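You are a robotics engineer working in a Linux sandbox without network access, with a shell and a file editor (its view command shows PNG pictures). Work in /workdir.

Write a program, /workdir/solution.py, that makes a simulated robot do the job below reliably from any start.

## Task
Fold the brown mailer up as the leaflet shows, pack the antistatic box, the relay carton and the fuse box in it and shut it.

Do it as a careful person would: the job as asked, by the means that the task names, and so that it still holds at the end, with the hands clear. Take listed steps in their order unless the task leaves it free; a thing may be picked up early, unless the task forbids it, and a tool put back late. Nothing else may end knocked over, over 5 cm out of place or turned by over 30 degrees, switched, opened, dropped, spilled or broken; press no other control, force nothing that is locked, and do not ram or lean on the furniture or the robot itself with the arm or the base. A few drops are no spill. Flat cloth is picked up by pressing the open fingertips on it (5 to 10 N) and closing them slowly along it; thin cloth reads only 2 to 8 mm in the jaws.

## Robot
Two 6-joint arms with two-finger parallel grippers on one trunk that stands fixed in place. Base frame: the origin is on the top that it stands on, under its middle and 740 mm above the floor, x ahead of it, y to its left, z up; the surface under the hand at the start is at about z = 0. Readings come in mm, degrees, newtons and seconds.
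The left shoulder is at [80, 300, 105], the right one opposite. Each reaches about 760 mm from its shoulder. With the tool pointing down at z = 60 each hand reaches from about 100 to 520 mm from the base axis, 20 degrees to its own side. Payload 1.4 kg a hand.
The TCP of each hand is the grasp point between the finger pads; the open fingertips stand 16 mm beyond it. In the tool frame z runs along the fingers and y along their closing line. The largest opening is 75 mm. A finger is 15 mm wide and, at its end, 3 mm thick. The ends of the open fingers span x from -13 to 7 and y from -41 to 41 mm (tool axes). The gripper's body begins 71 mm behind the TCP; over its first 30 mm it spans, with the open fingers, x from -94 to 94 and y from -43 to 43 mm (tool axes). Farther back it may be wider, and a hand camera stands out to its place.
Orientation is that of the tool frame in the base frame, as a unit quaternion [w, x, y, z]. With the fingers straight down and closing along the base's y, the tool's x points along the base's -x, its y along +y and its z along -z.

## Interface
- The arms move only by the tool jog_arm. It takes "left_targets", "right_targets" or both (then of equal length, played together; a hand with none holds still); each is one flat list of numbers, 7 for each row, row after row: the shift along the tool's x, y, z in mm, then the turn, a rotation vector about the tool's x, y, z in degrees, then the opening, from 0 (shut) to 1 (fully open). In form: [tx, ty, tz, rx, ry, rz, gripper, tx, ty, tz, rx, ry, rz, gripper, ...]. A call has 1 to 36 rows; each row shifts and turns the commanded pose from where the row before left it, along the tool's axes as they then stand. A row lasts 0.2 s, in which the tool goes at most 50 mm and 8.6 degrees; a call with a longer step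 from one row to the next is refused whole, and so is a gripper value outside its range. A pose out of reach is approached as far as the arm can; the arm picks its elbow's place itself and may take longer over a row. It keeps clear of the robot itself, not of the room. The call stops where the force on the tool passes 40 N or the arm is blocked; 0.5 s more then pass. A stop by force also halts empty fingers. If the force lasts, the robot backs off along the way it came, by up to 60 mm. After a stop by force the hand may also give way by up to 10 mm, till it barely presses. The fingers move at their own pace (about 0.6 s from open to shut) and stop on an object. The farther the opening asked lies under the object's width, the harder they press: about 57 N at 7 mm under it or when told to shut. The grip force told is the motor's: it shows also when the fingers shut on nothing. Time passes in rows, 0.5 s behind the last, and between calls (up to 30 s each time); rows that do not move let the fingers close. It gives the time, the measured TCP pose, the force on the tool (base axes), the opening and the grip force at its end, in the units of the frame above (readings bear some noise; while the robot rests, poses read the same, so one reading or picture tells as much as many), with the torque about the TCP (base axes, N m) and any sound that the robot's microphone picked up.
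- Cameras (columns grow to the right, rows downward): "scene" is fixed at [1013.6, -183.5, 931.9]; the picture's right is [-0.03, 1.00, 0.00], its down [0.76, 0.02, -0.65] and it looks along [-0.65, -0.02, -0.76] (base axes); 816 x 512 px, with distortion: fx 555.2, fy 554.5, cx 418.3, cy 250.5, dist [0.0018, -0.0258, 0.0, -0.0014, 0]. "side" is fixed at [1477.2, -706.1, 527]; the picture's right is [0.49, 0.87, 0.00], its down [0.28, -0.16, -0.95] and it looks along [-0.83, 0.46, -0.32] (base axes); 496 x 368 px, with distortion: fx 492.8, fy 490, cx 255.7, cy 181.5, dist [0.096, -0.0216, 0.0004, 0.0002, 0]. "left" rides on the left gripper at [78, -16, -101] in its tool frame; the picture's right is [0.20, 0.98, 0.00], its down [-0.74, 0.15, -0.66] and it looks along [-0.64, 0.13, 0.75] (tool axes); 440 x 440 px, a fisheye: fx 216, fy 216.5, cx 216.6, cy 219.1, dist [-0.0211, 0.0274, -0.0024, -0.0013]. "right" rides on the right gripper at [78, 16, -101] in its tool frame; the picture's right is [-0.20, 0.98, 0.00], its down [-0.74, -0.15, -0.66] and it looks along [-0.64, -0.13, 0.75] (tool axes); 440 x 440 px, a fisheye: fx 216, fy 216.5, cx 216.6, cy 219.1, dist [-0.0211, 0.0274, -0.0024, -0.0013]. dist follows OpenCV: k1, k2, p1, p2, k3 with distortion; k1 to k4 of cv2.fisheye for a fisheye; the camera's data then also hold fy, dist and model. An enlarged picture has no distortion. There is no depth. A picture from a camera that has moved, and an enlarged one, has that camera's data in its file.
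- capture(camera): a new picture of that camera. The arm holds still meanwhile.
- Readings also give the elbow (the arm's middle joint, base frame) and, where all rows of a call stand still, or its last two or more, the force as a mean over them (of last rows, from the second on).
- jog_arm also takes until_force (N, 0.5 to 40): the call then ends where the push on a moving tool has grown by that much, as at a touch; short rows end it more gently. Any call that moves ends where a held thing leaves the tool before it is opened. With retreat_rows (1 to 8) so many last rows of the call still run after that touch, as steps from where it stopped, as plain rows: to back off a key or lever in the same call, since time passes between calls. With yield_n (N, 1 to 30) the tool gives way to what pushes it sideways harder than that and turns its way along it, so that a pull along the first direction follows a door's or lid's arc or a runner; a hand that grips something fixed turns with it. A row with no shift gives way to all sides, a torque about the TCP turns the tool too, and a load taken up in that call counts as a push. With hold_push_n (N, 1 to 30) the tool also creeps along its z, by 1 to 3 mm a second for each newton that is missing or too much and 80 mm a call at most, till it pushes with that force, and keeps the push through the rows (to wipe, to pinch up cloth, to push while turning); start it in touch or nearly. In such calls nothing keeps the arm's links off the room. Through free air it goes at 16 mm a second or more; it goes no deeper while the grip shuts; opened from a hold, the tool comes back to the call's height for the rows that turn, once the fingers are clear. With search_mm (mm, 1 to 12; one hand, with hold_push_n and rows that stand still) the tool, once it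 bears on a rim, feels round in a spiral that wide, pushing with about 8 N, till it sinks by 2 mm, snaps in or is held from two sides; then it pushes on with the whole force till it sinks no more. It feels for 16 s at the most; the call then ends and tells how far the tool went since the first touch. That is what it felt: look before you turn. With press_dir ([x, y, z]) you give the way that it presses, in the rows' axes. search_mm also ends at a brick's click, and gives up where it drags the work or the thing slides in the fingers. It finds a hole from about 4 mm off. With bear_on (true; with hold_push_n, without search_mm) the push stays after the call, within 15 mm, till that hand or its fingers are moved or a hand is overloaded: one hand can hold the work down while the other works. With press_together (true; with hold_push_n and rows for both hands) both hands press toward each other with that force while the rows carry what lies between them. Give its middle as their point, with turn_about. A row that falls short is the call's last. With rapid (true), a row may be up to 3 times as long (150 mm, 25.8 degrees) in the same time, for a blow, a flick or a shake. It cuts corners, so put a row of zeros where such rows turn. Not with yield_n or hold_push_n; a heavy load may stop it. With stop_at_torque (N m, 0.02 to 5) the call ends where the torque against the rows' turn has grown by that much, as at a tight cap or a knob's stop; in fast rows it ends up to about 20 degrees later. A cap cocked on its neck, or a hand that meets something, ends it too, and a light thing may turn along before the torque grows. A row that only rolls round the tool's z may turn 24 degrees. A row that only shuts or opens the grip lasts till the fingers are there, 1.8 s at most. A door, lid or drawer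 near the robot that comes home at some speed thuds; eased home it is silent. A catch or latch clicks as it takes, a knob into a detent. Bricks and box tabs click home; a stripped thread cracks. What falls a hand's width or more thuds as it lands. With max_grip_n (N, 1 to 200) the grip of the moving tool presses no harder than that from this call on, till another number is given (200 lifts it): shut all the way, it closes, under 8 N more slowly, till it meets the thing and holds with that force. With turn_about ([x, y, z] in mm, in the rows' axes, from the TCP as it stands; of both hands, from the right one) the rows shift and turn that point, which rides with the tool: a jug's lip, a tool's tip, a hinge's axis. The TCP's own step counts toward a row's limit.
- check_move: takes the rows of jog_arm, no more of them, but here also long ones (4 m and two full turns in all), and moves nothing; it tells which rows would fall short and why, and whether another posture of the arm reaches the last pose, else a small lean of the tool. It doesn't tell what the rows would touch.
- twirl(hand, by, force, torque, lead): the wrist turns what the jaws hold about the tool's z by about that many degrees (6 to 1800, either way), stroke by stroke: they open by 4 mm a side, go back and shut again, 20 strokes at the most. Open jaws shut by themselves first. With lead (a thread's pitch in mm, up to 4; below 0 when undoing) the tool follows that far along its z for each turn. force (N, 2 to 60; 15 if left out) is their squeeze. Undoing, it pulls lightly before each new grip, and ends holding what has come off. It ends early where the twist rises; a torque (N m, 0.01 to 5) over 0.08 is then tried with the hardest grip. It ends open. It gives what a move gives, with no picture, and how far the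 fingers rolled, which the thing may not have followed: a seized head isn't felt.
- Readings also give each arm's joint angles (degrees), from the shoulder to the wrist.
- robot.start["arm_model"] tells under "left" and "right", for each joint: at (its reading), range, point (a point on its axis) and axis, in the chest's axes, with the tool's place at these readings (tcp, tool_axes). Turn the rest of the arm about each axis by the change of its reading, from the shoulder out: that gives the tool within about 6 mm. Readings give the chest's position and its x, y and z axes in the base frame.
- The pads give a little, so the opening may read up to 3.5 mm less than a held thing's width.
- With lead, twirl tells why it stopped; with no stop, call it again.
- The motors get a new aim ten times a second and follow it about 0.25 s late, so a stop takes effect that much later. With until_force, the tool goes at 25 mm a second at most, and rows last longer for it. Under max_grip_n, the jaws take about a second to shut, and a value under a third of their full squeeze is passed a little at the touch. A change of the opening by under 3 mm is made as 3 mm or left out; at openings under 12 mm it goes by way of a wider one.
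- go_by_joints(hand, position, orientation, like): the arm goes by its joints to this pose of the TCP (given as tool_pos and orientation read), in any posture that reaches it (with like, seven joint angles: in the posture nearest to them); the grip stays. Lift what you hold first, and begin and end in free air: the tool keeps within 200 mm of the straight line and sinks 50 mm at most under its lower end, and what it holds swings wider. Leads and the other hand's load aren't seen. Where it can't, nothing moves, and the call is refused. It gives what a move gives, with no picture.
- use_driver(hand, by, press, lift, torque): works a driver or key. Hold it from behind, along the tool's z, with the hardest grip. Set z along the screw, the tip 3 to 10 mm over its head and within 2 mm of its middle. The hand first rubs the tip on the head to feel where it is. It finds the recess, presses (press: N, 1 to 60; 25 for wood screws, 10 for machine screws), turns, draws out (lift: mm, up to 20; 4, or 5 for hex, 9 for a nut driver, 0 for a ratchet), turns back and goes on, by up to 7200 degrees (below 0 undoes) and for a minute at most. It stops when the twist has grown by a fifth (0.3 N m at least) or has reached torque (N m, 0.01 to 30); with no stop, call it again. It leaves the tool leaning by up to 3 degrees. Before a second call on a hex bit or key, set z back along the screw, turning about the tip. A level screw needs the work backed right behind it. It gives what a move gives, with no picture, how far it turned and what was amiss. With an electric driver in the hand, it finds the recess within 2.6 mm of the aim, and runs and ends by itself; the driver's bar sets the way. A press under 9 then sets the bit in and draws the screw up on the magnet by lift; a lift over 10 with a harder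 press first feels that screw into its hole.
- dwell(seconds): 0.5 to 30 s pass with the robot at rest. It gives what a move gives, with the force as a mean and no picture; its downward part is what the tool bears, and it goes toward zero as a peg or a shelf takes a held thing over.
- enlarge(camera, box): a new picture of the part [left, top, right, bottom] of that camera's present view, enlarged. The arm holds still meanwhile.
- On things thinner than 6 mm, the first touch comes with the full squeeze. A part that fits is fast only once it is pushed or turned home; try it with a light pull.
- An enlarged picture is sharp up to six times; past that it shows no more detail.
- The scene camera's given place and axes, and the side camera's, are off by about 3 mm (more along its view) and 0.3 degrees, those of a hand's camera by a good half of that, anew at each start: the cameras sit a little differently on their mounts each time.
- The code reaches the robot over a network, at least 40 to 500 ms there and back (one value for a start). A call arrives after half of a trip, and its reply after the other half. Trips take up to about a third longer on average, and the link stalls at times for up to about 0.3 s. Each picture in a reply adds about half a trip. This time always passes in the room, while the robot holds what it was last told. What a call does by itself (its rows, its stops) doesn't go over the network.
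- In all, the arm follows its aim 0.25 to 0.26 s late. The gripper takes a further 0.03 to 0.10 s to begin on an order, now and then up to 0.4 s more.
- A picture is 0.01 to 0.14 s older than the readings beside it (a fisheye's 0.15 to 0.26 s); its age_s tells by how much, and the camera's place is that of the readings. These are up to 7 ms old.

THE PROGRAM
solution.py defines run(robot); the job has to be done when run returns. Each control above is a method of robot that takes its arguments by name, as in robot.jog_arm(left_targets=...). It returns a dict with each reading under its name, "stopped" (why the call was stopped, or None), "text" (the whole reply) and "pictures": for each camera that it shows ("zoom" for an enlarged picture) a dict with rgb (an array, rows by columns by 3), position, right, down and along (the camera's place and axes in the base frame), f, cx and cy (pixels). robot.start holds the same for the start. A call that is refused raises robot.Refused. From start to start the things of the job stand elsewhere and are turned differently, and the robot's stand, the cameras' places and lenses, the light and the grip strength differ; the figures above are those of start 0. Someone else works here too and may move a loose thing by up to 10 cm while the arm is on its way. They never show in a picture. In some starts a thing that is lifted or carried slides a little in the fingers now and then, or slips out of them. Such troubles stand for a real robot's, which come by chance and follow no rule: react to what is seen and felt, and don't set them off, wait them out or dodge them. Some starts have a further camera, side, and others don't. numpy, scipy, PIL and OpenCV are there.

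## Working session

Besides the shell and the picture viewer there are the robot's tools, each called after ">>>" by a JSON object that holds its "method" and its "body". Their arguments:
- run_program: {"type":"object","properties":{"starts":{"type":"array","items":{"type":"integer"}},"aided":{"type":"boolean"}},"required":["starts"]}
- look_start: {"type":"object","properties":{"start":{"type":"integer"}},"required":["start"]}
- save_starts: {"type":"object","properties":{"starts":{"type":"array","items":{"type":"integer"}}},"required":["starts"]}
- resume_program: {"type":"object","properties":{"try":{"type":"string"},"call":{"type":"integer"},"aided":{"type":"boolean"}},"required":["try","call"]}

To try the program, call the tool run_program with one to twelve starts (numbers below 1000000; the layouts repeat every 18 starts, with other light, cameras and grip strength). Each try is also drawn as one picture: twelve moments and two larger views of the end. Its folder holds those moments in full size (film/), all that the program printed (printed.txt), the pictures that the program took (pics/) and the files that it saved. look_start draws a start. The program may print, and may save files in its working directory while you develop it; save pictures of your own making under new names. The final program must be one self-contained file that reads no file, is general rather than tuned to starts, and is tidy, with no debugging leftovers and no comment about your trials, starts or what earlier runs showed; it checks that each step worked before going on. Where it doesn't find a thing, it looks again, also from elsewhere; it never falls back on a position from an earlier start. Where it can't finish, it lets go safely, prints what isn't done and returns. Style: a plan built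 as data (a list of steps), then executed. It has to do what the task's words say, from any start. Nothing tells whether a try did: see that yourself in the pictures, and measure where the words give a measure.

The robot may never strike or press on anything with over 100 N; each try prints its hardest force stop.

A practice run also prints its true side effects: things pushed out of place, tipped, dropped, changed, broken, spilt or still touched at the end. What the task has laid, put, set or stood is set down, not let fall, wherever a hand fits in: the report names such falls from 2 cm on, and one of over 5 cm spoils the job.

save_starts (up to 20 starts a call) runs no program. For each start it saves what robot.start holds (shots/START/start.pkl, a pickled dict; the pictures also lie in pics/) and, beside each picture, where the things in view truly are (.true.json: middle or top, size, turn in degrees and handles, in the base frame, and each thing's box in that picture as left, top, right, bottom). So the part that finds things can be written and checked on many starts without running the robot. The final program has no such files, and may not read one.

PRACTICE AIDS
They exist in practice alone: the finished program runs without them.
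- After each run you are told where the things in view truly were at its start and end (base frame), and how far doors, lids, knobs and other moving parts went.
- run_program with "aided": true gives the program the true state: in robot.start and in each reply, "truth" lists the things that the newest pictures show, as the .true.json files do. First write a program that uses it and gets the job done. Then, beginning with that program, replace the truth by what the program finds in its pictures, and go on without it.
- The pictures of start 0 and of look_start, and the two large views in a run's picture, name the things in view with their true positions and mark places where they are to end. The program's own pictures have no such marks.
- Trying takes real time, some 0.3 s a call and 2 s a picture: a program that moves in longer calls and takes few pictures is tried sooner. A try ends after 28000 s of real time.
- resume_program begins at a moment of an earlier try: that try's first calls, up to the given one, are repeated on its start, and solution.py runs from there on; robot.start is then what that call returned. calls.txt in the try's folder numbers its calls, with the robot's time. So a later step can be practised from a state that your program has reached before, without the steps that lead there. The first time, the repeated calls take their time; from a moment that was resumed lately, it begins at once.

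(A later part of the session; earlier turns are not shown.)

>>> {"method": "run_program", "body": {"starts": [54,55,56,57,58,59,60,61,62,63,66,67], "aided": true}}

```text
start 54: the program ran to its end; ended at 1147 s after 620 calls; force stops 0; side effects: none; picture: runs/069_start54/film.png
truly, at the start (base frame, mm): brown mailer middle [294.0, -70.0, 2.0], turned 100.0 degrees; antistatic box middle [561.0, -452.0, 9.0], turned -44.0 degrees; brown mailer inside top [290.0, -71.0, 3.0], turned 100.0 degrees; relay carton middle [516.0, -112.0, 9.0], turned 39.0 degrees; fuse box middle [452.0, -293.0, 9.0], turned -65.0 degrees; brown mailer left inner wall middle [331.0, -283.0, 2.0], turned to 0.0 degrees (shut 90.0, open 0.0); brown mailer left wall top middle [325.0, -247.0, 2.0], turned to 0.0 degrees (shut 90.0, open 0.0); brown mailer left front ear middle [415.0, -186.0, 2.0], turned to -0.0 degrees (shut 90.0, open 0.0); brown mailer left outer wall middle [318.0, -210.0, 2.0], turned to 0.0 degrees (shut 90.0, open 0.0); brown mailer left back ear middle [219.0, -220.0, 2.0], turned to 0.0 degrees (shut 90.0, open 0.0); brown mailer right inner wall middle [257.0, 144.0, 2.0], turned to 0.0 degrees (shut 90.0, open 0.0); brown mailer right front ear middle [368.0, 80.0, 2.0], turned to -0.0 degrees (shut 90.0, open 0.0); brown mailer right wall top middle [263.0, 107.0, 2.0], turned to 0.0 degrees (shut 90.0, open 0.0); brown mailer front wall middle [393.0, -53.0, 2.0], turned to 0.0 degrees (shut 90.0, open 0.0); brown mailer right outer wall middle [269.0, 71.0, 2.0], turned to 0.0 degrees (shut 90.0, open 0.0); brown mailer left lid wing middle [117.0, -225.0, 2.0], turned to 0.0 degrees (shut 90.0, open 0.0)
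truly, at the end (base frame, mm): brown mailer middle [351.0, -44.0, 2.0], turned 89.0 degrees; antistatic box middle [320.0, -73.0, 12.0], turned 87.0 degrees; brown mailer inside top [347.0, -43.0, 3.0], turned 89.0 degrees; relay carton middle [379.0, -1.0, 12.0], turned 89.0 degrees; fuse box middle [379.0, -90.0, 12.0], turned 89.0 degrees; brown mailer left wall top middle [349.0, -149.0, 69.0], turned to 93.8 degrees (shut 90.0, open 0.0); brown mailer right wall top middle [353.0, 62.0, 69.0], turned to 92.3 degrees (shut 90.0, open 0.0); brown mailer left front ear middle [386.0, -149.0, 35.0], turned to 89.6 degrees (shut 90.0, open 0.0); brown mailer left outer wall middle [349.0, -152.0, 36.0], turned to 89.6 degrees (shut 90.0, open 0.0); brown mailer right front ear middle [390.0, 61.0, 35.0], turned to 89.6 degrees (shut 90.0, open 0.0); brown mailer right outer wall middle [353.0, 65.0, 36.0], turned to 89.6 degrees (shut 90.0, open 0.0); brown mailer left lid wing middle [349.0, -139.0, 42.0], turned to 94.4 degrees (shut 90.0, open 0.0); brown mailer left inner wall middle [349.0, -145.0, 36.0], turned to 85.6 degrees (shut 90.0, open 0.0); brown mailer right lid wing middle [353.0, 52.0, 42.0], turned to 94.3 degrees (shut 90.0, open 0.0); brown mailer right inner wall middle [353.0, 58.0, 36.0], turned to 87.0 degrees (shut 90.0, open 0.0); brown mailer left back ear middle [313.0, -148.0, 34.0], turned to 89.6 degrees (shut 90.0, open 0.0)
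truly, parts that move: brown mailer left inner wall turns from 90 (shut) to 0 (open) degrees: 0 at the start, 0 to 114.1 on the way, 85.6 at the end; brown mailer left wall top turns from 90 (shut) to 0 (open) degrees: 0 at the start, -1.1 to 99 on the way, 93.8 at the end; brown mailer left front ear turns from 90 (shut) to 0 (open) degrees: -0 at the start, -27.9 to 151.2 on the way, 89.6 at the end; brown mailer left outer wall turns from 90 (shut) to 0 (open) degrees: 0 at the start, -1.7 to 90.4 on the way, 89.6 at the end; brown mailer left back ear turns from 90 (shut) to 0 (open) degrees: 0 at the start, -75.9 to 166.9 on the way, 89.6 at the end; brown mailer right inner wall turns from 90 (shut) to 0 (open) degrees: 0 at the start, -0.1 to 116.1 on the way, 87 at the end; brown mailer right front ear turns from 90 (shut) to 0 (open) degrees: -0 at the start, -27.9 to 162.6 on the way, 89.6 at the end; brown mailer right wall top turns from 90 (shut) to 0 (open) degrees: 0 at the start, 0 to 99.5 on the way, 92.3 at the end

start 55: the program ran to its end; ended at 1405 s after 681 calls; force stops 0; side effects: none; picture: runs/069_start55/film.png
truly, at the start (base frame, mm): brown mailer middle [274.0, 231.0, 2.0], turned 112.0 degrees; antistatic box middle [121.0, -80.0, 9.0], turned -18.0 degrees; brown mailer inside top [270.0, 230.0, 3.0], turned 112.0 degrees; relay carton middle [329.0, -202.0, 9.0], turned 40.0 degrees; fuse box middle [414.0, -94.0, 9.0], turned 42.0 degrees; brown mailer front wall middle [367.0, 269.0, 2.0], turned to 0.0 degrees (shut 90.0, open 0.0); brown mailer right front ear middle [315.0, 393.0, 2.0], turned to -0.0 degrees (shut 90.0, open 0.0); brown mailer left front ear middle [416.0, 143.0, 2.0],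 turned to -0.0 degrees (shut 90.0, open 0.0); brown mailer right outer wall middle [221.0, 363.0, 2.0], turned to 0.0 degrees (shut 90.0, open 0.0); brown mailer left outer wall middle [327.0, 99.0, 2.0], turned to 0.0 degrees (shut 90.0, open 0.0); brown mailer right wall top middle [207.0, 398.0, 2.0], turned to 0.0 degrees (shut 90.0, open 0.0); brown mailer left wall top middle [341.0, 64.0, 2.0], turned to 0.0 degrees (shut 90.0, open 0.0); brown mailer back wall middle [180.0, 194.0, 2.0], turned to -0.0 degrees (shut 90.0, open 0.0); brown mailer right inner wall middle [193.0, 432.0, 2.0], turned to 0.0 degrees (shut 90.0, open 0.0); brown mailer right back ear middle [131.0, 319.0, 2.0], turned to 0.0 degrees (shut 90.0, open 0.0); brown mailer left inner wall middle [355.0, 30.0, 2.0], turned to 0.0 degrees (shut 90.0, open 0.0)
truly, at the end (base frame, mm): brown mailer middle [326.0, 40.0, 2.0], turned 89.0 degrees; fuse box middle [357.0, -3.0, 12.0], turned 89.0 degrees; brown mailer right wall top middle [327.0, 146.0, 69.0], turned to 93.2 degrees (shut 90.0, open 0.0); brown mailer left wall top middle [324.0, -65.0, 69.0], turned to 92.2 degrees (shut 90.0, open 0.0); brown mailer right outer wall middle [327.0, 149.0, 36.0], turned to 89.6 degrees (shut 90.0, open 0.0); brown mailer left front ear middle [361.0, -65.0, 35.0], turned to 89.6 degrees (shut 90.0, open 0.0); brown mailer left outer wall middle [324.0, -68.0, 36.0], turned to 89.6 degrees (shut 90.0, open 0.0); brown mailer right lid wing middle [327.0, 136.0, 42.0], turned to 92.4 degrees (shut 90.0, open 0.0); brown mailer right inner wall middle [327.0, 142.0, 36.0], turned to 86.2 degrees (shut 90.0, open 0.0); brown mailer left lid wing middle [324.0, -56.0, 42.0], turned to 91.9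 degrees (shut 90.0, open 0.0); brown mailer left inner wall middle [324.0, -61.0, 36.0], turned to 87.2 degrees (shut 90.0, open 0.0); brown mailer lid middle [325.0, 40.0, 67.0], turned to 90.9 degrees (shut 90.0, open 0.0); brown mailer front wall middle [392.0, 39.0, 35.0], turned to 89.2 degrees (shut 90.0, open 0.0); brown mailer tuck flap middle [389.0, 39.0, 34.0], turned to 88.7 degrees (shut 90.0, open 0.0); brown mailer back wall middle [260.0, 42.0, 36.0], turned to 91.1 degrees (shut 90.0, open 0.0)
truly, parts that move: brown mailer front wall turns from 90 (shut) to 0 (open) degrees: 0 at the start, 0 to 147.3 on the way, 89.2 at the end; brown mailer right front ear turns from 90 (shut) to 0 (open) degrees: -0 at the start, -27.9 to 151 on the way, 89.6 at the end; brown mailer left front ear turns from 90 (shut) to 0 (open) degrees: -0 at the start, -27.9 to 162.6 on the way, 89.6 at the end; brown mailer right outer wall turns from 90 (shut) to 0 (open) degrees: 0 at the start, -2.7 to 90.4 on the way, 89.6 at the end; brown mailer left outer wall turns from 90 (shut) to 0 (open) degrees: 0 at the start, -0.1 to 90.5 on the way, 89.6 at the end; brown mailer right wall top turns from 90 (shut) to 0 (open) degrees: 0 at the start, -1.3 to 98.3 on the way, 93.2 at the end; brown mailer left wall top turns from 90 (shut) to 0 (open) degrees: 0 at the start, -1.7 to 98.2 on the way, 92.2 at the end; brown mailer back wall turns from 90 (shut) to 0 (open) degrees: -0 at the start, -0.1 to 91.1 on the way, 91.1 at the end

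start 56: the program ran to its end; ended at 1279 s after 648 calls; force stops 1, the hardest at 40 N; side effects: none; picture: runs/069_start56/film.png
truly, at the start (base frame, mm): brown mailer middle [307.0, 226.0, 2.0], turned 90.0 degrees; antistatic box middle [378.0, -204.0, 9.0], turned 66.0 degrees; brown mailer inside top [303.0, 226.0, 3.0], turned 90.0 degrees; relay carton middle [251.0, -230.0, 9.0], turned -166.0 degrees; fuse box middle [319.0, -94.0, 9.0], turned -144.0 degrees; brown mailer right front ear middle [406.0, 361.0, 2.0], turned to -0.0 degrees (shut 90.0, open 0.0); brown mailer front wall middle [408.0, 227.0, 2.0], turned to 0.0 degrees (shut 90.0, open 0.0); brown mailer right outer wall middle [307.0, 369.0, 2.0], turned to 0.0 degrees (shut 90.0, open 0.0); brown mailer right wall top middle [307.0, 406.0, 2.0], turned to 0.0 degrees (shut 90.0, open 0.0); brown mailer right inner wall middle [306.0, 443.0, 2.0], turned to 0.0 degrees (shut 90.0, open 0.0); brown mailer right back ear middle [208.0, 361.0, 2.0], turned to 0.0 degrees (shut 90.0, open 0.0); brown mailer back wall middle [207.0, 226.0, 2.0], turned to -0.0 degrees (shut 90.0, open 0.0); brown mailer left front ear middle [407.0, 92.0, 2.0], turned to -0.0 degrees (shut 90.0, open 0.0); brown mailer left outer wall middle [308.0, 84.0, 2.0], turned to 0.0 degrees (shut 90.0, open 0.0); brown mailer left wall top middle [308.0, 46.0, 2.0], turned to 0.0 degrees (shut 90.0, open 0.0); brown mailer left back ear middle [209.0, 91.0, 2.0], turned to 0.0 degrees (shut 90.0, open 0.0)
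truly, at the end (base frame, mm): brown mailer middle [342.0, 41.0, 2.0], turned 86.0 degrees; antistatic box middle [312.0, 6.0, 12.0], turned 83.0 degrees; brown mailer inside top [338.0, 41.0, 3.0], turned 86.0 degrees; relay carton middle [377.0, 83.0, 12.0], turned -94.0 degrees; fuse box middle [372.0, -6.0, 12.0], turned -94.0 degrees; brown mailer right wall top middle [350.0, 146.0, 69.0], turned to 93.5 degrees (shut 90.0, open 0.0); brown mailer left wall top middle [334.0, -64.0, 69.0], turned to 92.9 degrees (shut 90.0, open 0.0); brown mailer right outer wall middle [350.0, 149.0, 36.0], turned to 89.6 degrees (shut 90.0, open 0.0); brown mailer left front ear middle [371.0, -66.0, 35.0], turned to 89.6 degrees (shut 90.0, open 0.0); brown mailer left outer wall middle [334.0, -67.0, 36.0], turned to 89.6 degrees (shut 90.0, open 0.0); brown mailer right lid wing middle [349.0, 137.0, 42.0], turned to 91.4 degrees (shut 90.0, open 0.0); brown mailer right inner wall middle [349.0, 142.0, 36.0], turned to 85.9 degrees (shut 90.0, open 0.0); brown mailer left lid wing middle [334.0, -54.0, 42.0], turned to 92.8 degrees (shut 90.0, open 0.0); brown mailer left inner wall middle [334.0, -60.0, 36.0], turned to 86.5 degrees (shut 90.0, open 0.0); brown mailer lid middle [342.0, 41.0, 67.0], turned to 90.9 degrees (shut 90.0, open 0.0); brown mailer front wall middle [409.0, 36.0, 35.0], turned to 89.2 degrees (shut 90.0, open 0.0)
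truly, parts that move: brown mailer right front ear turns from 90 (shut) to 0 (open) degrees: -0 at the start, -29.9 to 151.4 on the way, 89.6 at the end; brown mailer front wall turns from 90 (shut) to 0 (open) degrees: 0 at the start, 0 to 147.7 on the way, 89.2 at the end; brown mailer right outer wall turns from 90 (shut) to 0 (open) degrees: 0 at the start, -2.5 to 90.4 on the way, 89.6 at the end; brown mailer right wall top turns from 90 (shut) to 0 (open) degrees: 0 at the start, -1.4 to 98.7 on the way, 93.5 at the end; brown mailer right inner wall turns from 90 (shut) to 0 (open) degrees: 0 at the start, -0.1 to 116.1 on the way, 85.9 at the end; brown mailer right back ear turns from 90 (shut) to 0 (open) degrees: 0 at the start, -75.4 to 167.2 on the way, 89.6 at the end; brown mailer back wall turns from 90 (shut) to 0 (open) degrees: -0 at the start, -0.2 to 91.1 on the way, 91 at the end; brown mailer left front ear turns from 90 (shut) to 0 (open) degrees: -0 at the start, -29.9 to 163.6 on the way, 89.6 at the end

start 57: the program ran to its end; ended at 1254 s after 682 calls; force stops 1, the hardest at 40 N; side effects: none; picture: runs/069_start57/film.png
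truly, at the start (base frame, mm): brown mailer middle [266.0, 218.0, 2.0], turned 19.0 degrees; antistatic box middle [388.0, -221.0, 9.0], turned 47.0 degrees; brown mailer inside top [264.0, 222.0, 3.0], turned 19.0 degrees; relay carton middle [248.0, -111.0, 9.0], turned -56.0 degrees; fuse box middle [347.0, -53.0, 9.0], turned -115.0 degrees; brown mailer right outer wall middle [400.0, 265.0, 2.0], turned to 0.0 degrees (shut 90.0, open 0.0); brown mailer right wall top middle [435.0, 278.0, 2.0], turned to 0.0 degrees (shut 90.0, open 0.0); brown mailer right inner wall middle [470.0, 290.0, 2.0], turned to 0.0 degrees (shut 90.0, open 0.0); brown mailer right back ear middle [360.0, 356.0, 2.0], turned to 0.0 degrees (shut 90.0, open 0.0); brown mailer right front ear middle [426.0, 169.0, 2.0], turned to -0.0 degrees (shut 90.0, open 0.0); brown mailer back wall middle [232.0, 313.0, 2.0], turned to -0.0 degrees (shut 90.0, open 0.0); brown mailer right lid wing middle [314.0, 448.0, 2.0], turned to 0.0 degrees (shut 90.0, open 0.0); brown mailer front wall middle [299.0, 123.0, 2.0], turned to 0.0 degrees (shut 90.0, open 0.0); brown mailer lid middle [199.0, 406.0, 2.0], turned to 0.0 degrees (shut 90.0, open 0.0); brown mailer left back ear middle [105.0, 267.0, 2.0], turned to 0.0 degrees (shut 90.0, open 0.0); brown mailer left outer wall middle [131.0, 171.0, 2.0], turned to 0.0 degrees (shut 90.0, open 0.0)
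truly, at the end (base frame, mm): brown mailer middle [353.0, 26.0, 2.0], turned 85.0 degrees; antistatic box middle [320.0, -2.0, 12.0], turned 82.0 degrees; relay carton middle [385.0, 74.0, 12.0], turned 84.0 degrees; fuse box middle [381.0, -18.0, 12.0], turned -96.0 degrees; brown mailer left wall top middle [345.0, -79.0, 69.0], turned to 93.0 degrees (shut 90.0, open 0.0); brown mailer right wall top middle [362.0, 130.0, 70.0], turned to 81.3 degrees (shut 90.0, open 0.0); brown mailer left outer wall middle [344.0, -83.0, 36.0], turned to 89.6 degrees (shut 90.0, open 0.0); brown mailer left lid wing middle [345.0, -69.0, 42.0], turned to 94.0 degrees (shut 90.0, open 0.0); brown mailer left inner wall middle [345.0, -75.0, 36.0], turned to 86.4 degrees (shut 90.0, open 0.0); brown mailer right outer wall middle [362.0, 134.0, 36.0], turned to 89.7 degrees (shut 90.0, open 0.0); brown mailer right inner wall middle [362.0, 127.0, 37.0], turned to 98.0 degrees (shut 90.0, open 0.0); brown mailer right lid wing middle [361.0, 121.0, 42.0], turned to 91.9 degrees (shut 90.0, open 0.0); brown mailer lid middle [353.0, 26.0, 67.0], turned to 90.9 degrees (shut 90.0, open 0.0); brown mailer front wall middle [420.0, 20.0, 35.0], turned to 89.2 degrees (shut 90.0, open 0.0); brown mailer tuck flap middle [417.0, 20.0, 34.0], turned to 88.7 degrees (shut 90.0, open 0.0); brown mailer back wall middle [288.0, 31.0, 36.0], turned to 91.1 degrees (shut 90.0, open 0.0)
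truly, parts that move: brown mailer right outer wall turns from 90 (shut) to 0 (open) degrees: 0 at the start, -5.1 to 90.4 on the way, 89.7 at the end; brown mailer right wall top turns from 90 (shut) to 0 (open) degrees: 0 at the start, -1.2 to 98.4 on the way, 81.3 at the end; brown mailer right inner wall turns from 90 (shut) to 0 (open) degrees: 0 at the start, 0 to 112.6 on the way, 98 at the end; brown mailer right back ear turns from 90 (shut) to 0 (open) degrees: 0 at the start, -76.9 to 158.4 on the way, 89.6 at the end; brown mailer right front ear turns from 90 (shut) to 0 (open) degrees: -0 at the start, -58.1 to 152.8 on the way, 89.6 at the end; brown mailer back wall turns from 90 (shut) to 0 (open) degrees: -0 at the start, -0.1 to 91.9 on the way, 91.1 at the end; brown mailer right lid wing turns from 90 (shut) to 0 (open) degrees: 0 at the start, 0 to 168.5 on the way, 91.9 at the end; brown mailer front wall turns from 90 (shut) to 0 (open) degrees: 0 at the start, -0.2 to 155.6 on the way, 89.2 at the end

start 58: the program ran to its end; ended at 1173 s after 678 calls; force stops 0; side effects: none; picture: runs/069_start58/film.png
truly, at the start (base frame, mm): brown mailer middle [147.0, 81.0, 2.0], turned 132.0 degrees; antistatic box middle [575.0, -264.0, 9.0], turned 94.0 degrees; brown mailer inside top [144.0, 79.0, 3.0], turned 132.0 degrees; relay carton middle [347.0, -322.0, 9.0], turned 53.0 degrees; fuse box middle [495.0, -134.0, 9.0], turned -19.0 degrees; brown mailer front wall middle [222.0, 148.0, 2.0], turned to 0.0 degrees (shut 90.0, open 0.0); brown mailer left inner wall middle [291.0, -81.0, 2.0], turned to 0.0 degrees (shut 90.0, open 0.0); brown mailer left front ear middle [311.0, 46.0, 2.0], turned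 to -0.0 degrees (shut 90.0, open 0.0); brown mailer right front ear middle [131.0, 248.0, 2.0], turned to -0.0 degrees (shut 90.0, open 0.0); brown mailer left wall top middle [266.0, -53.0, 2.0], turned to 0.0 degrees (shut 90.0, open 0.0); brown mailer left outer wall middle [241.0, -25.0, 2.0], turned to 0.0 degrees (shut 90.0, open 0.0); brown mailer left back ear middle [162.0, -85.0, 2.0], turned to 0.0 degrees (shut 90.0, open 0.0); brown mailer left lid wing middle [78.0, -143.0, 2.0], turned to 0.0 degrees (shut 90.0, open 0.0); brown mailer right outer wall middle [52.0, 188.0, 2.0], turned to 0.0 degrees (shut 90.0, open 0.0); brown mailer right wall top middle [27.0, 216.0, 2.0], turned to 0.0 degrees (shut 90.0, open 0.0); brown mailer right inner wall middle [3.0, 244.0, 2.0], turned to 0.0 degrees (shut 90.0, open 0.0)
truly, at the end (base frame, mm): brown mailer middle [334.0, -34.0, 2.0], turned 97.0 degrees; antistatic box middle [312.0, -75.0, 12.0], turned -84.0 degrees; brown mailer inside top [330.0, -34.0, 3.0], turned 97.0 degrees; relay carton middle [361.0, 13.0, 12.0], turned 96.0 degrees; fuse box middle [373.0, -80.0, 12.0], turned 97.0 degrees; brown mailer right wall top middle [322.0, 71.0, 69.0], turned to 92.9 degrees (shut 90.0, open 0.0); brown mailer left wall top middle [346.0, -138.0, 69.0], turned to 93.9 degrees (shut 90.0, open 0.0); brown mailer right front ear middle [358.0, 75.0, 35.0], turned to 89.6 degrees (shut 90.0, open 0.0); brown mailer right outer wall middle [321.0, 74.0, 36.0], turned to 89.6 degrees (shut 90.0, open 0.0); brown mailer right lid wing middle [323.0, 62.0, 42.0], turned to 91.6 degrees (shut 90.0, open 0.0); brown mailer right inner wall middle [322.0, 67.0, 36.0], turned to 86.5 degrees (shut 90.0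, open 0.0); brown mailer left front ear middle [382.0, -134.0, 35.0], turned to 89.6 degrees (shut 90.0, open 0.0); brown mailer left outer wall middle [346.0, -141.0, 36.0], turned to 89.6 degrees (shut 90.0, open 0.0); brown mailer left lid wing middle [345.0, -130.0, 42.0], turned to 90.9 degrees (shut 90.0, open 0.0); brown mailer left inner wall middle [345.0, -134.0, 36.0], turned to 85.4 degrees (shut 90.0, open 0.0); brown mailer right back ear middle [286.0, 67.0, 34.0], turned to 89.6 degrees (shut 90.0, open 0.0)
truly, parts that move: brown mailer front wall turns from 90 (shut) to 0 (open) degrees: 0 at the start, 0 to 148.4 on the way, 89.2 at the end; brown mailer left inner wall turns from 90 (shut) to 0 (open) degrees: 0 at the start, 0 to 115.5 on the way, 85.4 at the end; brown mailer left front ear turns from 90 (shut) to 0 (open) degrees: -0 at the start, -32.5 to 152.1 on the way, 89.6 at the end; brown mailer right front ear turns from 90 (shut) to 0 (open) degrees: -0 at the start, -32.5 to 160.7 on the way, 89.6 at the end; brown mailer left wall top turns from 90 (shut) to 0 (open) degrees: 0 at the start, -1.7 to 99.4 on the way, 93.9 at the end; brown mailer left outer wall turns from 90 (shut) to 0 (open) degrees: 0 at the start, -3.7 to 90.4 on the way, 89.6 at the end; brown mailer left back ear turns from 90 (shut) to 0 (open) degrees: 0 at the start, -75.5 to 162.6 on the way, 89.6 at the end; brown mailer left lid wing turns from 90 (shut) to 0 (open) degrees: 0 at the start, -1.6 to 168.3 on the way, 90.9 at the end

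start 59: the program ran to its end; ended at 1128 s after 690 calls; force stops 0; side effects: none; picture: runs/069_start59/film.png
truly, at the start (base frame, mm): brown mailer middle [239.0, -148.0, 2.0], turned 167.0 degrees; antistatic box middle [491.0, -236.0, 11.0], turned -125.0 degrees; brown mailer inside top [238.0, -152.0, 3.0], turned 167.0 degrees; relay carton middle [601.0, -319.0, 9.0], turned 104.0 degrees; fuse box middle [456.0, -353.0, 9.0], turned -32.0 degrees; brown mailer left back ear middle [349.0, -274.0, 2.0], turned to 0.0 degrees (shut 90.0, open 0.0); brown mailer left wall top middle [415.0, -187.0, 2.0], turned to -0.0 degrees (shut 90.0, open 0.0); brown mailer left inner wall middle [451.0, -195.0, 2.0], turned to -0.0 degrees (shut 90.0, open 0.0); brown mailer left lid wing middle [315.0, -370.0, 2.0], turned to 0.0 degrees (shut 90.0, open 0.0); brown mailer left outer wall middle [378.0, -179.0, 2.0], turned to -0.0 degrees (shut 90.0, open 0.0); brown mailer back wall middle [217.0, -246.0, 2.0], turned to 0.0 degrees (shut 90.0, open 0.0); brown mailer lid middle [195.0, -342.0, 2.0], turned to -0.0 degrees (shut 90.0, open 0.0); brown mailer left front ear middle [393.0, -81.0, 2.0], turned to -0.0 degrees (shut 90.0, open 0.0); brown mailer tuck flap middle [174.0, -435.0, 2.0], turned to -0.0 degrees (shut 90.0, open 0.0); brown mailer front wall middle [261.0, -50.0, 2.0], turned to -0.0 degrees (shut 90.0, open 0.0); brown mailer right back ear middle [86.0, -215.0, 2.0], turned to 0.0 degrees (shut 90.0, open 0.0)
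truly, at the end (base frame, mm): brown mailer middle [354.0, -40.0, 2.0], turned 90.0 degrees; antistatic box middle [324.0, -72.0, 12.0], turned -92.0 degrees; brown mailer inside top [350.0, -40.0, 3.0], turned 90.0 degrees; relay carton middle [381.0, 6.0, 12.0], turned -91.0 degrees; fuse box middle [382.0, -85.0, 12.0], turned 90.0 degrees; brown mailer right wall top middle [354.0, 65.0, 70.0], turned to 90.3 degrees (shut 90.0, open 0.0); brown mailer left wall top middle [354.0, -145.0, 69.0], turned to 93.4 degrees (shut 90.0, open 0.0); brown mailer left outer wall middle [354.0, -148.0, 36.0], turned to 89.6 degrees (shut 90.0, open 0.0); brown mailer left front ear middle [391.0, -145.0, 35.0], turned to 89.6 degrees (shut 90.0, open 0.0); brown mailer right front ear middle [391.0, 65.0, 35.0], turned to 89.6 degrees (shut 90.0, open 0.0); brown mailer right outer wall middle [354.0, 69.0, 36.0], turned to 89.6 degrees (shut 90.0, open 0.0); brown mailer right lid wing middle [354.0, 57.0, 42.0], turned to 91.4 degrees (shut 90.0, open 0.0); brown mailer left lid wing middle [354.0, -135.0, 42.0], turned to 93.2 degrees (shut 90.0, open 0.0); brown mailer left inner wall middle [354.0, -141.0, 36.0], turned to 86.0 degrees (shut 90.0, open 0.0); brown mailer right inner wall middle [354.0, 62.0, 36.0], turned to 89.1 degrees (shut 90.0, open 0.0); brown mailer left back ear middle [318.0, -145.0, 34.0], turned to 89.6 degrees (shut 90.0, open 0.0)
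truly, parts that move: brown mailer left back ear turns from 90 (shut) to 0 (open) degrees: 0 at the start, -72.6 to 169.5 on the way, 89.6 at the end; brown mailer left wall top turns from 90 (shut) to 0 (open) degrees: -0 at the start, -0.7 to 98.3 on the way, 93.4 at the end; brown mailer left inner wall turns from 90 (shut) to 0 (open) degrees: -0 at the start, -0 to 111.7 on the way, 86 at the end; brown mailer left lid wing turns from 90 (shut) to 0 (open) degrees: 0 at the start, 0 to 169.6 on the way, 93.2 at the end; brown mailer left outer wall turns from 90 (shut) to 0 (open) degrees: -0 at the start, -3.8 to 90.4 on the way, 89.6 at the end; brown mailer back wall turns from 90 (shut) to 0 (open) degrees: 0 at the start, -0.1 to 91.1 on the way, 91.1 at the end; brown mailer lid turns from 90 (shut) to 0 (open) degrees: -0 at the start, -43.3 to 90.9 on the way, 90.9 at the end; brown mailer left front ear turns from 90 (shut) to 0 (open) degrees: -0 at the start, -31.7 to 150.5 on the way, 89.6 at the end

start 60: the program ran to its end; ended at 1146 s after 668 calls; force stops 0; side effects: none; picture: runs/069_start60/film.png
truly, at the start (base frame, mm): brown mailer middle [278.0, 157.0, 2.0], turned 114.0 degrees; antistatic box middle [199.0, -180.0, 9.0], turned -79.0 degrees; brown mailer inside top [274.0, 156.0, 3.0], turned 114.0 degrees; relay carton middle [355.0, -259.0, 9.0], turned 39.0 degrees; fuse box middle [290.0, -140.0, 9.0], turned 115.0 degrees; brown mailer right front ear middle [315.0, 321.0, 2.0], turned to -0.0 degrees (shut 90.0, open 0.0); brown mailer front wall middle [370.0, 198.0, 2.0], turned to 0.0 degrees (shut 90.0, open 0.0); brown mailer right outer wall middle [221.0, 288.0, 2.0], turned to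 0.0 degrees (shut 90.0, open 0.0); brown mailer right wall top middle [206.0, 322.0, 2.0], turned to 0.0 degrees (shut 90.0, open 0.0); brown mailer right inner wall middle [191.0, 356.0, 2.0], turned to 0.0 degrees (shut 90.0, open 0.0); brown mailer left front ear middle [423.0, 73.0, 2.0], turned to -0.0 degrees (shut 90.0, open 0.0); brown mailer left inner wall middle [364.0, -41.0, 2.0], turned to 0.0 degrees (shut 90.0, open 0.0); brown mailer right back ear middle [133.0, 242.0, 2.0], turned to 0.0 degrees (shut 90.0, open 0.0); brown mailer left outer wall middle [335.0, 27.0, 2.0], turned to 0.0 degrees (shut 90.0, open 0.0); brown mailer back wall middle [185.0, 117.0, 2.0], turned to -0.0 degrees (shut 90.0, open 0.0); brown mailer left wall top middle [349.0, -7.0, 2.0], turned to 0.0 degrees (shut 90.0, open 0.0)
truly, at the end (base frame, mm): brown mailer middle [372.0, 39.0, 2.0], turned 91.0 degrees; antistatic box middle [341.0, 4.0, 12.0], turned 93.0 degrees; brown mailer inside top [368.0, 39.0, 3.0], turned 91.0 degrees; relay carton middle [399.0, 81.0, 12.0], turned 89.0 degrees; fuse box middle [405.0, -9.0, 12.0], turned -89.0 degrees; brown mailer left wall top middle [375.0, -66.0, 69.0], turned to 92.6 degrees (shut 90.0, open 0.0); brown mailer right wall top middle [369.0, 144.0, 69.0], turned to 93.6 degrees (shut 90.0, open 0.0); brown mailer left front ear middle [411.0, -65.0, 35.0], turned to 89.6 degrees (shut 90.0, open 0.0); brown mailer left outer wall middle [375.0, -70.0, 36.0], turned to 89.6 degrees (shut 90.0, open 0.0); brown mailer left lid wing middle [374.0, -58.0, 42.0], turned to 90.9 degrees (shut 90.0, open 0.0); brown mailer left inner wall middle [374.0, -62.0, 36.0], turned to 86.7 degrees (shut 90.0, open 0.0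); brown mailer right outer wall middle [369.0, 147.0, 36.0], turned to 89.6 degrees (shut 90.0, open 0.0); brown mailer right lid wing middle [369.0, 134.0, 42.0], turned to 93.3 degrees (shut 90.0, open 0.0); brown mailer right inner wall middle [369.0, 140.0, 36.0], turned to 85.7 degrees (shut 90.0, open 0.0); brown mailer left back ear middle [339.0, -67.0, 34.0], turned to 89.6 degrees (shut 90.0, open 0.0); brown mailer right back ear middle [333.0, 143.0, 34.0], turned to 89.6 degrees (shut 90.0, open 0.0)
truly, parts that move: brown mailer right front ear turns from 90 (shut) to 0 (open) degrees: -0 at the start, -42.1 to 150.6 on the way, 89.6 at the end; brown mailer front wall turns from 90 (shut) to 0 (open) degrees: 0 at the start, 0 to 151 on the way, 89.2 at the end; brown mailer right outer wall turns from 90 (shut) to 0 (open) degrees: 0 at the start, -3.9 to 90.4 on the way, 89.6 at the end; brown mailer right wall top turns from 90 (shut) to 0 (open) degrees: 0 at the start, -2 to 98.5 on the way, 93.6 at the end; brown mailer right inner wall turns from 90 (shut) to 0 (open) degrees: 0 at the start, 0 to 116.3 on the way, 85.7 at the end; brown mailer left front ear turns from 90 (shut) to 0 (open) degrees: -0 at the start, -42.1 to 154.7 on the way, 89.6 at the end; brown mailer left inner wall turns from 90 (shut) to 0 (open) degrees: 0 at the start, 0 to 116.3 on the way, 86.7 at the end; brown mailer right back ear turns from 90 (shut) to 0 (open) degrees: 0 at the start, -73.7 to 168 on the way, 89.6 at the end

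start 61: the program ran to its end; ended at 1475 s after 818 calls; force stops 0; side effects: none; picture: runs/069_start61/film.png
truly, at the start (base frame, mm): brown mailer middle [257.0, 270.0, 2.0], turned 100.0 degrees; antistatic box middle [412.0, -245.0, 9.0], turned -63.0 degrees; brown mailer inside top [253.0, 269.0, 3.0], turned 100.0 degrees; relay carton middle [153.0, 25.0, 9.0], turned 96.0 degrees; fuse box middle [302.0, -254.0, 9.0], turned 50.0 degrees; brown mailer front wall middle [355.0, 288.0, 2.0], turned to 0.0 degrees (shut 90.0, open 0.0); brown mailer right front ear middle [330.0, 420.0, 2.0], turned to -0.0 degrees (shut 90.0, open 0.0); brown mailer left front ear middle [378.0, 155.0, 2.0], turned to -0.0 degrees (shut 90.0, open 0.0); brown mailer right outer wall middle [231.0, 410.0, 2.0], turned to 0.0 degrees (shut 90.0, open 0.0); brown mailer left outer wall middle [282.0, 130.0, 2.0], turned to 0.0 degrees (shut 90.0, open 0.0); brown mailer right wall top middle [225.0, 447.0, 2.0], turned to 0.0 degrees (shut 90.0, open 0.0); brown mailer left wall top middle [289.0, 93.0, 2.0], turned to 0.0 degrees (shut 90.0, open 0.0); brown mailer back wall middle [158.0, 252.0, 2.0], turned to -0.0 degrees (shut 90.0, open 0.0); brown mailer right inner wall middle [218.0, 483.0, 2.0], turned to 0.0 degrees (shut 90.0, open 0.0); brown mailer left inner wall middle [295.0, 57.0, 2.0], turned to 0.0 degrees (shut 90.0, open 0.0); brown mailer right back ear middle [135.0, 385.0, 2.0], turned to 0.0 degrees (shut 90.0, open 0.0)
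truly, at the end (base frame, mm): brown mailer middle [362.0, 22.0, 2.0], turned 89.0 degrees; antistatic box middle [328.0, -6.0, 12.0], turned 86.0 degrees; brown mailer inside top [358.0, 22.0, 3.0], turned 89.0 degrees; relay carton middle [387.0, 71.0, 12.0], turned 88.0 degrees; fuse box middle [387.0, -23.0, 12.0], turned 89.0 degrees; brown mailer left wall top middle [360.0, -83.0, 69.0], turned to 92.6 degrees (shut 90.0, open 0.0); brown mailer right wall top middle [364.0, 127.0, 69.0], turned to 93.1 degrees (shut 90.0, open 0.0); brown mailer left front ear middle [396.0, -84.0, 35.0], turned to 89.6 degrees (shut 90.0, open 0.0); brown mailer left outer wall middle [359.0, -87.0, 36.0], turned to 89.6 degrees (shut 90.0, open 0.0); brown mailer left lid wing middle [360.0, -75.0, 42.0], turned to 91.5 degrees (shut 90.0, open 0.0); brown mailer left inner wall middle [360.0, -80.0, 36.0], turned to 86.8 degrees (shut 90.0, open 0.0); brown mailer right outer wall middle [364.0, 130.0, 36.0], turned to 89.6 degrees (shut 90.0, open 0.0); brown mailer right lid wing middle [364.0, 118.0, 42.0], turned to 92.2 degrees (shut 90.0, open 0.0); brown mailer right inner wall middle [364.0, 123.0, 36.0], turned to 86.3 degrees (shut 90.0, open 0.0); brown mailer lid middle [362.0, 22.0, 67.0], turned to 90.9 degrees (shut 90.0, open 0.0); brown mailer front wall middle [429.0, 20.0, 35.0], turned to 89.2 degrees (shut 90.0, open 0.0)
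truly, parts that move: brown mailer front wall turns from 90 (shut) to 0 (open) degrees: 0 at the start, -0.5 to 160.8 on the way, 89.2 at the end; brown mailer right front ear turns from 90 (shut) to 0 (open) degrees: -0 at the start, -76.3 to 152.1 on the way, 89.6 at the end; brown mailer left front ear turns from 90 (shut) to 0 (open) degrees: -0 at the start, -76.3 to 152.1 on the way, 89.6 at the end; brown mailer right outer wall turns from 90 (shut) to 0 (open) degrees: 0 at the start, -5.3 to 90.4 on the way, 89.6 at the end; brown mailer left outer wall turns from 90 (shut) to 0 (open) degrees: 0 at the start, -0.1 to 90.4 on the way, 89.6 at the end; brown mailer right wall top turns from 90 (shut) to 0 (open) degrees: 0 at the start, -1.8 to 98.4 on the way, 93.1 at the end; brown mailer left wall top turns from 90 (shut) to 0 (open) degrees: 0 at the start, -1.3 to 99.1 on the way, 92.6 at the end; brown mailer back wall turns from 90 (shut) to 0 (open) degrees: -0 at the start, -0.1 to 91.1 on the way, 91.1 at the end

start 62: the program ran to its end; ended at 700 s after 365 calls; force stops 0; side effects: none; picture: runs/069_start62/film.png
truly, at the start (base frame, mm): brown mailer middle [223.0, 63.0, 2.0], turned 151.0 degrees; antistatic box middle [576.0, -244.0, 9.0], turned 97.0 degrees; brown mailer inside top [221.0, 60.0, 3.0], turned 151.0 degrees; relay carton middle [347.0, -275.0, 9.0], turned 178.0 degrees; fuse box middle [465.0, -422.0, 9.0], turned 119.0 degrees; brown mailer front wall middle [271.0, 151.0, 2.0], turned to 0.0 degrees (shut 90.0, open 0.0); brown mailer left lid wing middle [233.0, -172.0, 2.0], turned to 0.0 degrees (shut 90.0, open 0.0); brown mailer left front ear middle [389.0, 85.0, 2.0], turned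 to -0.0 degrees (shut 90.0, open 0.0); brown mailer left back ear middle [293.0, -89.0, 2.0], turned to 0.0 degrees (shut 90.0, open 0.0); brown mailer right front ear middle [153.0, 215.0, 2.0], turned to -0.0 degrees (shut 90.0, open 0.0); brown mailer left inner wall middle [412.0, -42.0, 2.0], turned to 0.0 degrees (shut 90.0, open 0.0); brown mailer left wall top middle [380.0, -24.0, 2.0], turned to 0.0 degrees (shut 90.0, open 0.0); brown mailer left outer wall middle [347.0, -6.0, 2.0], turned to 0.0 degrees (shut 90.0, open 0.0); brown mailer lid middle [126.0, -112.0, 2.0], turned to -0.0 degrees (shut 90.0, open 0.0); brown mailer tuck flap middle [80.0, -195.0, 2.0], turned to -0.0 degrees (shut 90.0, open 0.0); brown mailer right outer wall middle [98.0, 132.0, 2.0], turned to 0.0 degrees (shut 90.0, open 0.0)
truly, at the end (base frame, mm): brown mailer middle [300.0, -38.0, 2.0], turned 92.0 degrees; antistatic box middle [290.0, -544.0, 9.0], turned 177.0 degrees; brown mailer inside top [296.0, -38.0, 3.0], turned 92.0 degrees; relay carton middle [207.0, -454.0, 9.0], turned 76.0 degrees; fuse box middle [465.0, -422.0, 9.0], turned 119.0 degrees; brown mailer left lid wing middle [196.0, -163.0, 127.0], turned to 0.1 degrees (shut 90.0, open 0.0); brown mailer right lid wing middle [191.0, 82.0, 128.0], turned to 5.8 degrees (shut 90.0, open 0.0); brown mailer right inner wall middle [294.0, 179.0, 2.0], turned to 0.1 degrees (shut 90.0, open 0.0); brown mailer left inner wall middle [306.0, -254.0, 2.0], turned to 0.2 degrees (shut 90.0, open 0.0); brown mailer left wall top middle [305.0, -218.0, 2.0], turned to 0.4 degrees (shut 90.0, open 0.0); brown mailer right wall top middle [295.0, 142.0, 2.0], turned to 0.2 degrees (shut 90.0, open 0.0);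 brown mailer left outer wall middle [304.0, -180.0, 2.0], turned to 0.2 degrees (shut 90.0, open 0.0); brown mailer left back ear middle [216.0, -170.0, 31.0], turned to -34.4 degrees (shut 90.0, open 0.0); brown mailer right outer wall middle [296.0, 105.0, 2.0], turned to 0.0 degrees (shut 90.0, open 0.0); brown mailer right back ear middle [208.0, 89.0, 31.0], turned to -34.4 degrees (shut 90.0, open 0.0); brown mailer right front ear middle [396.0, 100.0, 3.0], turned to 0.2 degrees (shut 90.0, open 0.0)
truly, parts that move: brown mailer front wall turns from 90 (shut) to 0 (open) degrees: 0 at the start, -0.1 to 11.7 on the way, 2.4 at the end; brown mailer left lid wing turns from 90 (shut) to 0 (open) degrees: 0 at the start, 0 to 0.1 on the way, 0.1 at the end; brown mailer left front ear turns from 90 (shut) to 0 (open) degrees: -0 at the start, -0 to 1.6 on the way, 0.9 at the end; brown mailer left back ear turns from 90 (shut) to 0 (open) degrees: 0 at the start, -76.1 to 0.2 on the way, -34.4 at the end; brown mailer right front ear turns from 90 (shut) to 0 (open) degrees: -0 at the start, -0 to 0.3 on the way, 0.2 at the end; brown mailer left inner wall turns from 90 (shut) to 0 (open) degrees: 0 at the start, 0 to 7.7 on the way, 0.2 at the end; brown mailer left wall top turns from 90 (shut) to 0 (open) degrees: 0 at the start, -0.3 to 8.5 on the way, 0.4 at the end; brown mailer left outer wall turns from 90 (shut) to 0 (open) degrees: 0 at the start, -6.2 to 1.8 on the way, 0.2 at the end

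start 63: the program ran to its end; ended at 999 s after 600 calls; force stops 0; side effects: none; picture: runs/069_start63/film.png
truly, at the start (base frame, mm): brown mailer middle [282.0, 44.0, 2.0], turned 131.0 degrees; antistatic box middle [542.0, -207.0, 9.0], turned -95.0 degrees; brown mailer inside top [279.0, 42.0, 3.0], turned 131.0 degrees; relay carton middle [662.0, -416.0, 9.0], turned 52.0 degrees; fuse box middle [406.0, -393.0, 9.0], turned 75.0 degrees; brown mailer right front ear middle [269.0, 211.0, 2.0], turned to -0.0 degrees (shut 90.0, open 0.0); brown mailer left inner wall middle [424.0, -120.0, 2.0], turned to 0.0 degrees (shut 90.0, open 0.0); brown mailer front wall middle [358.0, 110.0, 2.0], turned to 0.0 degrees (shut 90.0, open 0.0); brown mailer left back ear middle [296.0, -123.0, 2.0], turned to 0.0 degrees (shut 90.0, open 0.0); brown mailer left wall top middle [400.0, -92.0, 2.0], turned to 0.0 degrees (shut 90.0, open 0.0); brown mailer left lid wing middle [211.0, -180.0, 2.0], turned to 0.0 degrees (shut 90.0, open 0.0); brown mailer left outer wall middle [376.0, -64.0, 2.0], turned to 0.0 degrees (shut 90.0, open 0.0); brown mailer right outer wall middle [189.0, 152.0, 2.0], turned to 0.0 degrees (shut 90.0, open 0.0); brown mailer right wall top middle [165.0, 180.0, 2.0], turned to 0.0 degrees (shut 90.0, open 0.0); brown mailer right inner wall middle [141.0, 208.0, 2.0], turned to 0.0 degrees (shut 90.0, open 0.0); brown mailer left front ear middle [446.0, 7.0, 2.0], turned to -0.0 degrees (shut 90.0, open 0.0)
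truly, at the end (base frame, mm): brown mailer middle [349.0, -39.0, 2.0], turned 89.0 degrees; antistatic box middle [314.0, -71.0, 12.0], turned -92.0 degrees; brown mailer inside top [345.0, -39.0, 3.0], turned 89.0 degrees; relay carton middle [374.0, 6.0, 12.0], turned 89.0 degrees; fuse box middle [374.0, -84.0, 12.0], turned -91.0 degrees; brown mailer left wall top middle [346.0, -144.0, 69.0], turned to 93.1 degrees (shut 90.0, open 0.0); brown mailer right wall top middle [351.0, 66.0, 69.0], turned to 91.8 degrees (shut 90.0, open 0.0); brown mailer left front ear middle [383.0, -145.0, 35.0], turned to 89.6 degrees (shut 90.0, open 0.0); brown mailer left outer wall middle [346.0, -148.0, 36.0], turned to 89.6 degrees (shut 90.0, open 0.0); brown mailer right front ear middle [388.0, 65.0, 35.0], turned to 89.6 degrees (shut 90.0, open 0.0); brown mailer right outer wall middle [351.0, 69.0, 36.0], turned to 89.6 degrees (shut 90.0, open 0.0); brown mailer left lid wing middle [347.0, -135.0, 42.0], turned to 91.5 degrees (shut 90.0, open 0.0); brown mailer left inner wall middle [347.0, -140.0, 36.0], turned to 86.2 degrees (shut 90.0, open 0.0); brown mailer right lid wing middle [351.0, 58.0, 42.0], turned to 90.7 degrees (shut 90.0, open 0.0); brown mailer right inner wall middle [351.0, 62.0, 36.0], turned to 87.6 degrees (shut 90.0, open 0.0); brown mailer left back ear middle [311.0, -143.0, 34.0], turned to 89.6 degrees (shut 90.0, open 0.0)
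truly, parts that move: brown mailer right front ear turns from 90 (shut) to 0 (open) degrees: -0 at the start, -62.7 to 152.9 on the way, 89.6 at the end; brown mailer left inner wall turns from 90 (shut) to 0 (open) degrees: 0 at the start, 0 to 115.7 on the way, 86.2 at the end; brown mailer front wall turns from 90 (shut) to 0 (open) degrees: 0 at the start, 0 to 157.2 on the way, 89.2 at the end; brown mailer left back ear turns from 90 (shut) to 0 (open) degrees: 0 at the start, -70.9 to 165.5 on the way, 89.6 at the end; brown mailer left wall top turns from 90 (shut) to 0 (open) degrees: 0 at the start, -1.3 to 99.4 on the way, 93.1 at the end; brown mailer left lid wing turns from 90 (shut) to 0 (open) degrees: 0 at the start, -2.5 to 167.8 on the way, 91.5 at the end; brown mailer left outer wall turns from 90 (shut) to 0 (open) degrees: 0 at the start, -4.8 to 90.4 on the way, 89.6 at the end; brown mailer right outer wall turns from 90 (shut) to 0 (open) degrees: 0 at the start, 0 to 90.4 on the way, 89.6 at the end

start 66: the program ran to its end; ended at 1182 s after 706 calls; force stops 0; side effects: none; picture: runs/069_start66/film.png
truly, at the start (base frame, mm): brown mailer middle [252.0, 260.0, 2.0], turned 111.0 degrees; antistatic box middle [365.0, -238.0, 9.0], turned 41.0 degrees; brown mailer inside top [249.0, 258.0, 3.0], turned 111.0 degrees; relay carton middle [203.0, -43.0, 9.0], turned -28.0 degrees; fuse box middle [346.0, -79.0, 9.0], turned 20.0 degrees; brown mailer front wall middle [346.0, 296.0, 2.0], turned to 0.0 degrees (shut 90.0, open 0.0); brown mailer left front ear middle [394.0, 170.0, 2.0], turned to -0.0 degrees (shut 90.0, open 0.0); brown mailer right front ear middle [296.0, 421.0, 2.0], turned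 to -0.0 degrees (shut 90.0, open 0.0); brown mailer left outer wall middle [304.0, 127.0, 2.0], turned to 0.0 degrees (shut 90.0, open 0.0); brown mailer right outer wall middle [201.0, 392.0, 2.0], turned to 0.0 degrees (shut 90.0, open 0.0); brown mailer left wall top middle [318.0, 92.0, 2.0], turned to 0.0 degrees (shut 90.0, open 0.0); brown mailer left inner wall middle [331.0, 58.0, 2.0], turned to 0.0 degrees (shut 90.0, open 0.0); brown mailer right wall top middle [187.0, 427.0, 2.0], turned to 0.0 degrees (shut 90.0, open 0.0); brown mailer back wall middle [159.0, 223.0, 2.0], turned to -0.0 degrees (shut 90.0, open 0.0); brown mailer left back ear middle [209.0, 98.0, 2.0], turned to 0.0 degrees (shut 90.0, open 0.0); brown mailer right inner wall middle [174.0, 462.0, 2.0], turned to 0.0 degrees (shut 90.0, open 0.0)
truly, at the end (base frame, mm): brown mailer middle [353.0, 37.0, 2.0], turned 83.0 degrees; antistatic box middle [326.0, 4.0, 12.0], turned 83.0 degrees; brown mailer inside top [349.0, 37.0, 3.0], turned 83.0 degrees; relay carton middle [390.0, 78.0, 12.0], turned -96.0 degrees; fuse box middle [387.0, -16.0, 12.0], turned 87.0 degrees; brown mailer right wall top middle [365.0, 141.0, 69.0], turned to 94.5 degrees (shut 90.0, open 0.0); brown mailer left wall top middle [341.0, -68.0, 69.0], turned to 91.5 degrees (shut 90.0, open 0.0); brown mailer right outer wall middle [366.0, 145.0, 36.0], turned to 89.6 degrees (shut 90.0, open 0.0); brown mailer right lid wing middle [364.0, 132.0, 42.0], turned to 93.3 degrees (shut 90.0, open 0.0); brown mailer right front ear middle [402.0, 137.0, 35.0], turned to 89.6 degrees (shut 90.0, open 0.0); brown mailer right inner wall middle [365.0, 138.0, 35.0], turned to 84.9 degrees (shut 90.0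, open 0.0); brown mailer left outer wall middle [341.0, -71.0, 36.0], turned to 89.6 degrees (shut 90.0, open 0.0); brown mailer left front ear middle [378.0, -72.0, 35.0], turned to 89.6 degrees (shut 90.0, open 0.0); brown mailer right back ear middle [330.0, 145.0, 34.0], turned to 89.6 degrees (shut 90.0, open 0.0); brown mailer left lid wing middle [343.0, -58.0, 42.0], turned to 94.0 degrees (shut 90.0, open 0.0); brown mailer left inner wall middle [342.0, -64.0, 36.0], turned to 87.9 degrees (shut 90.0, open 0.0)
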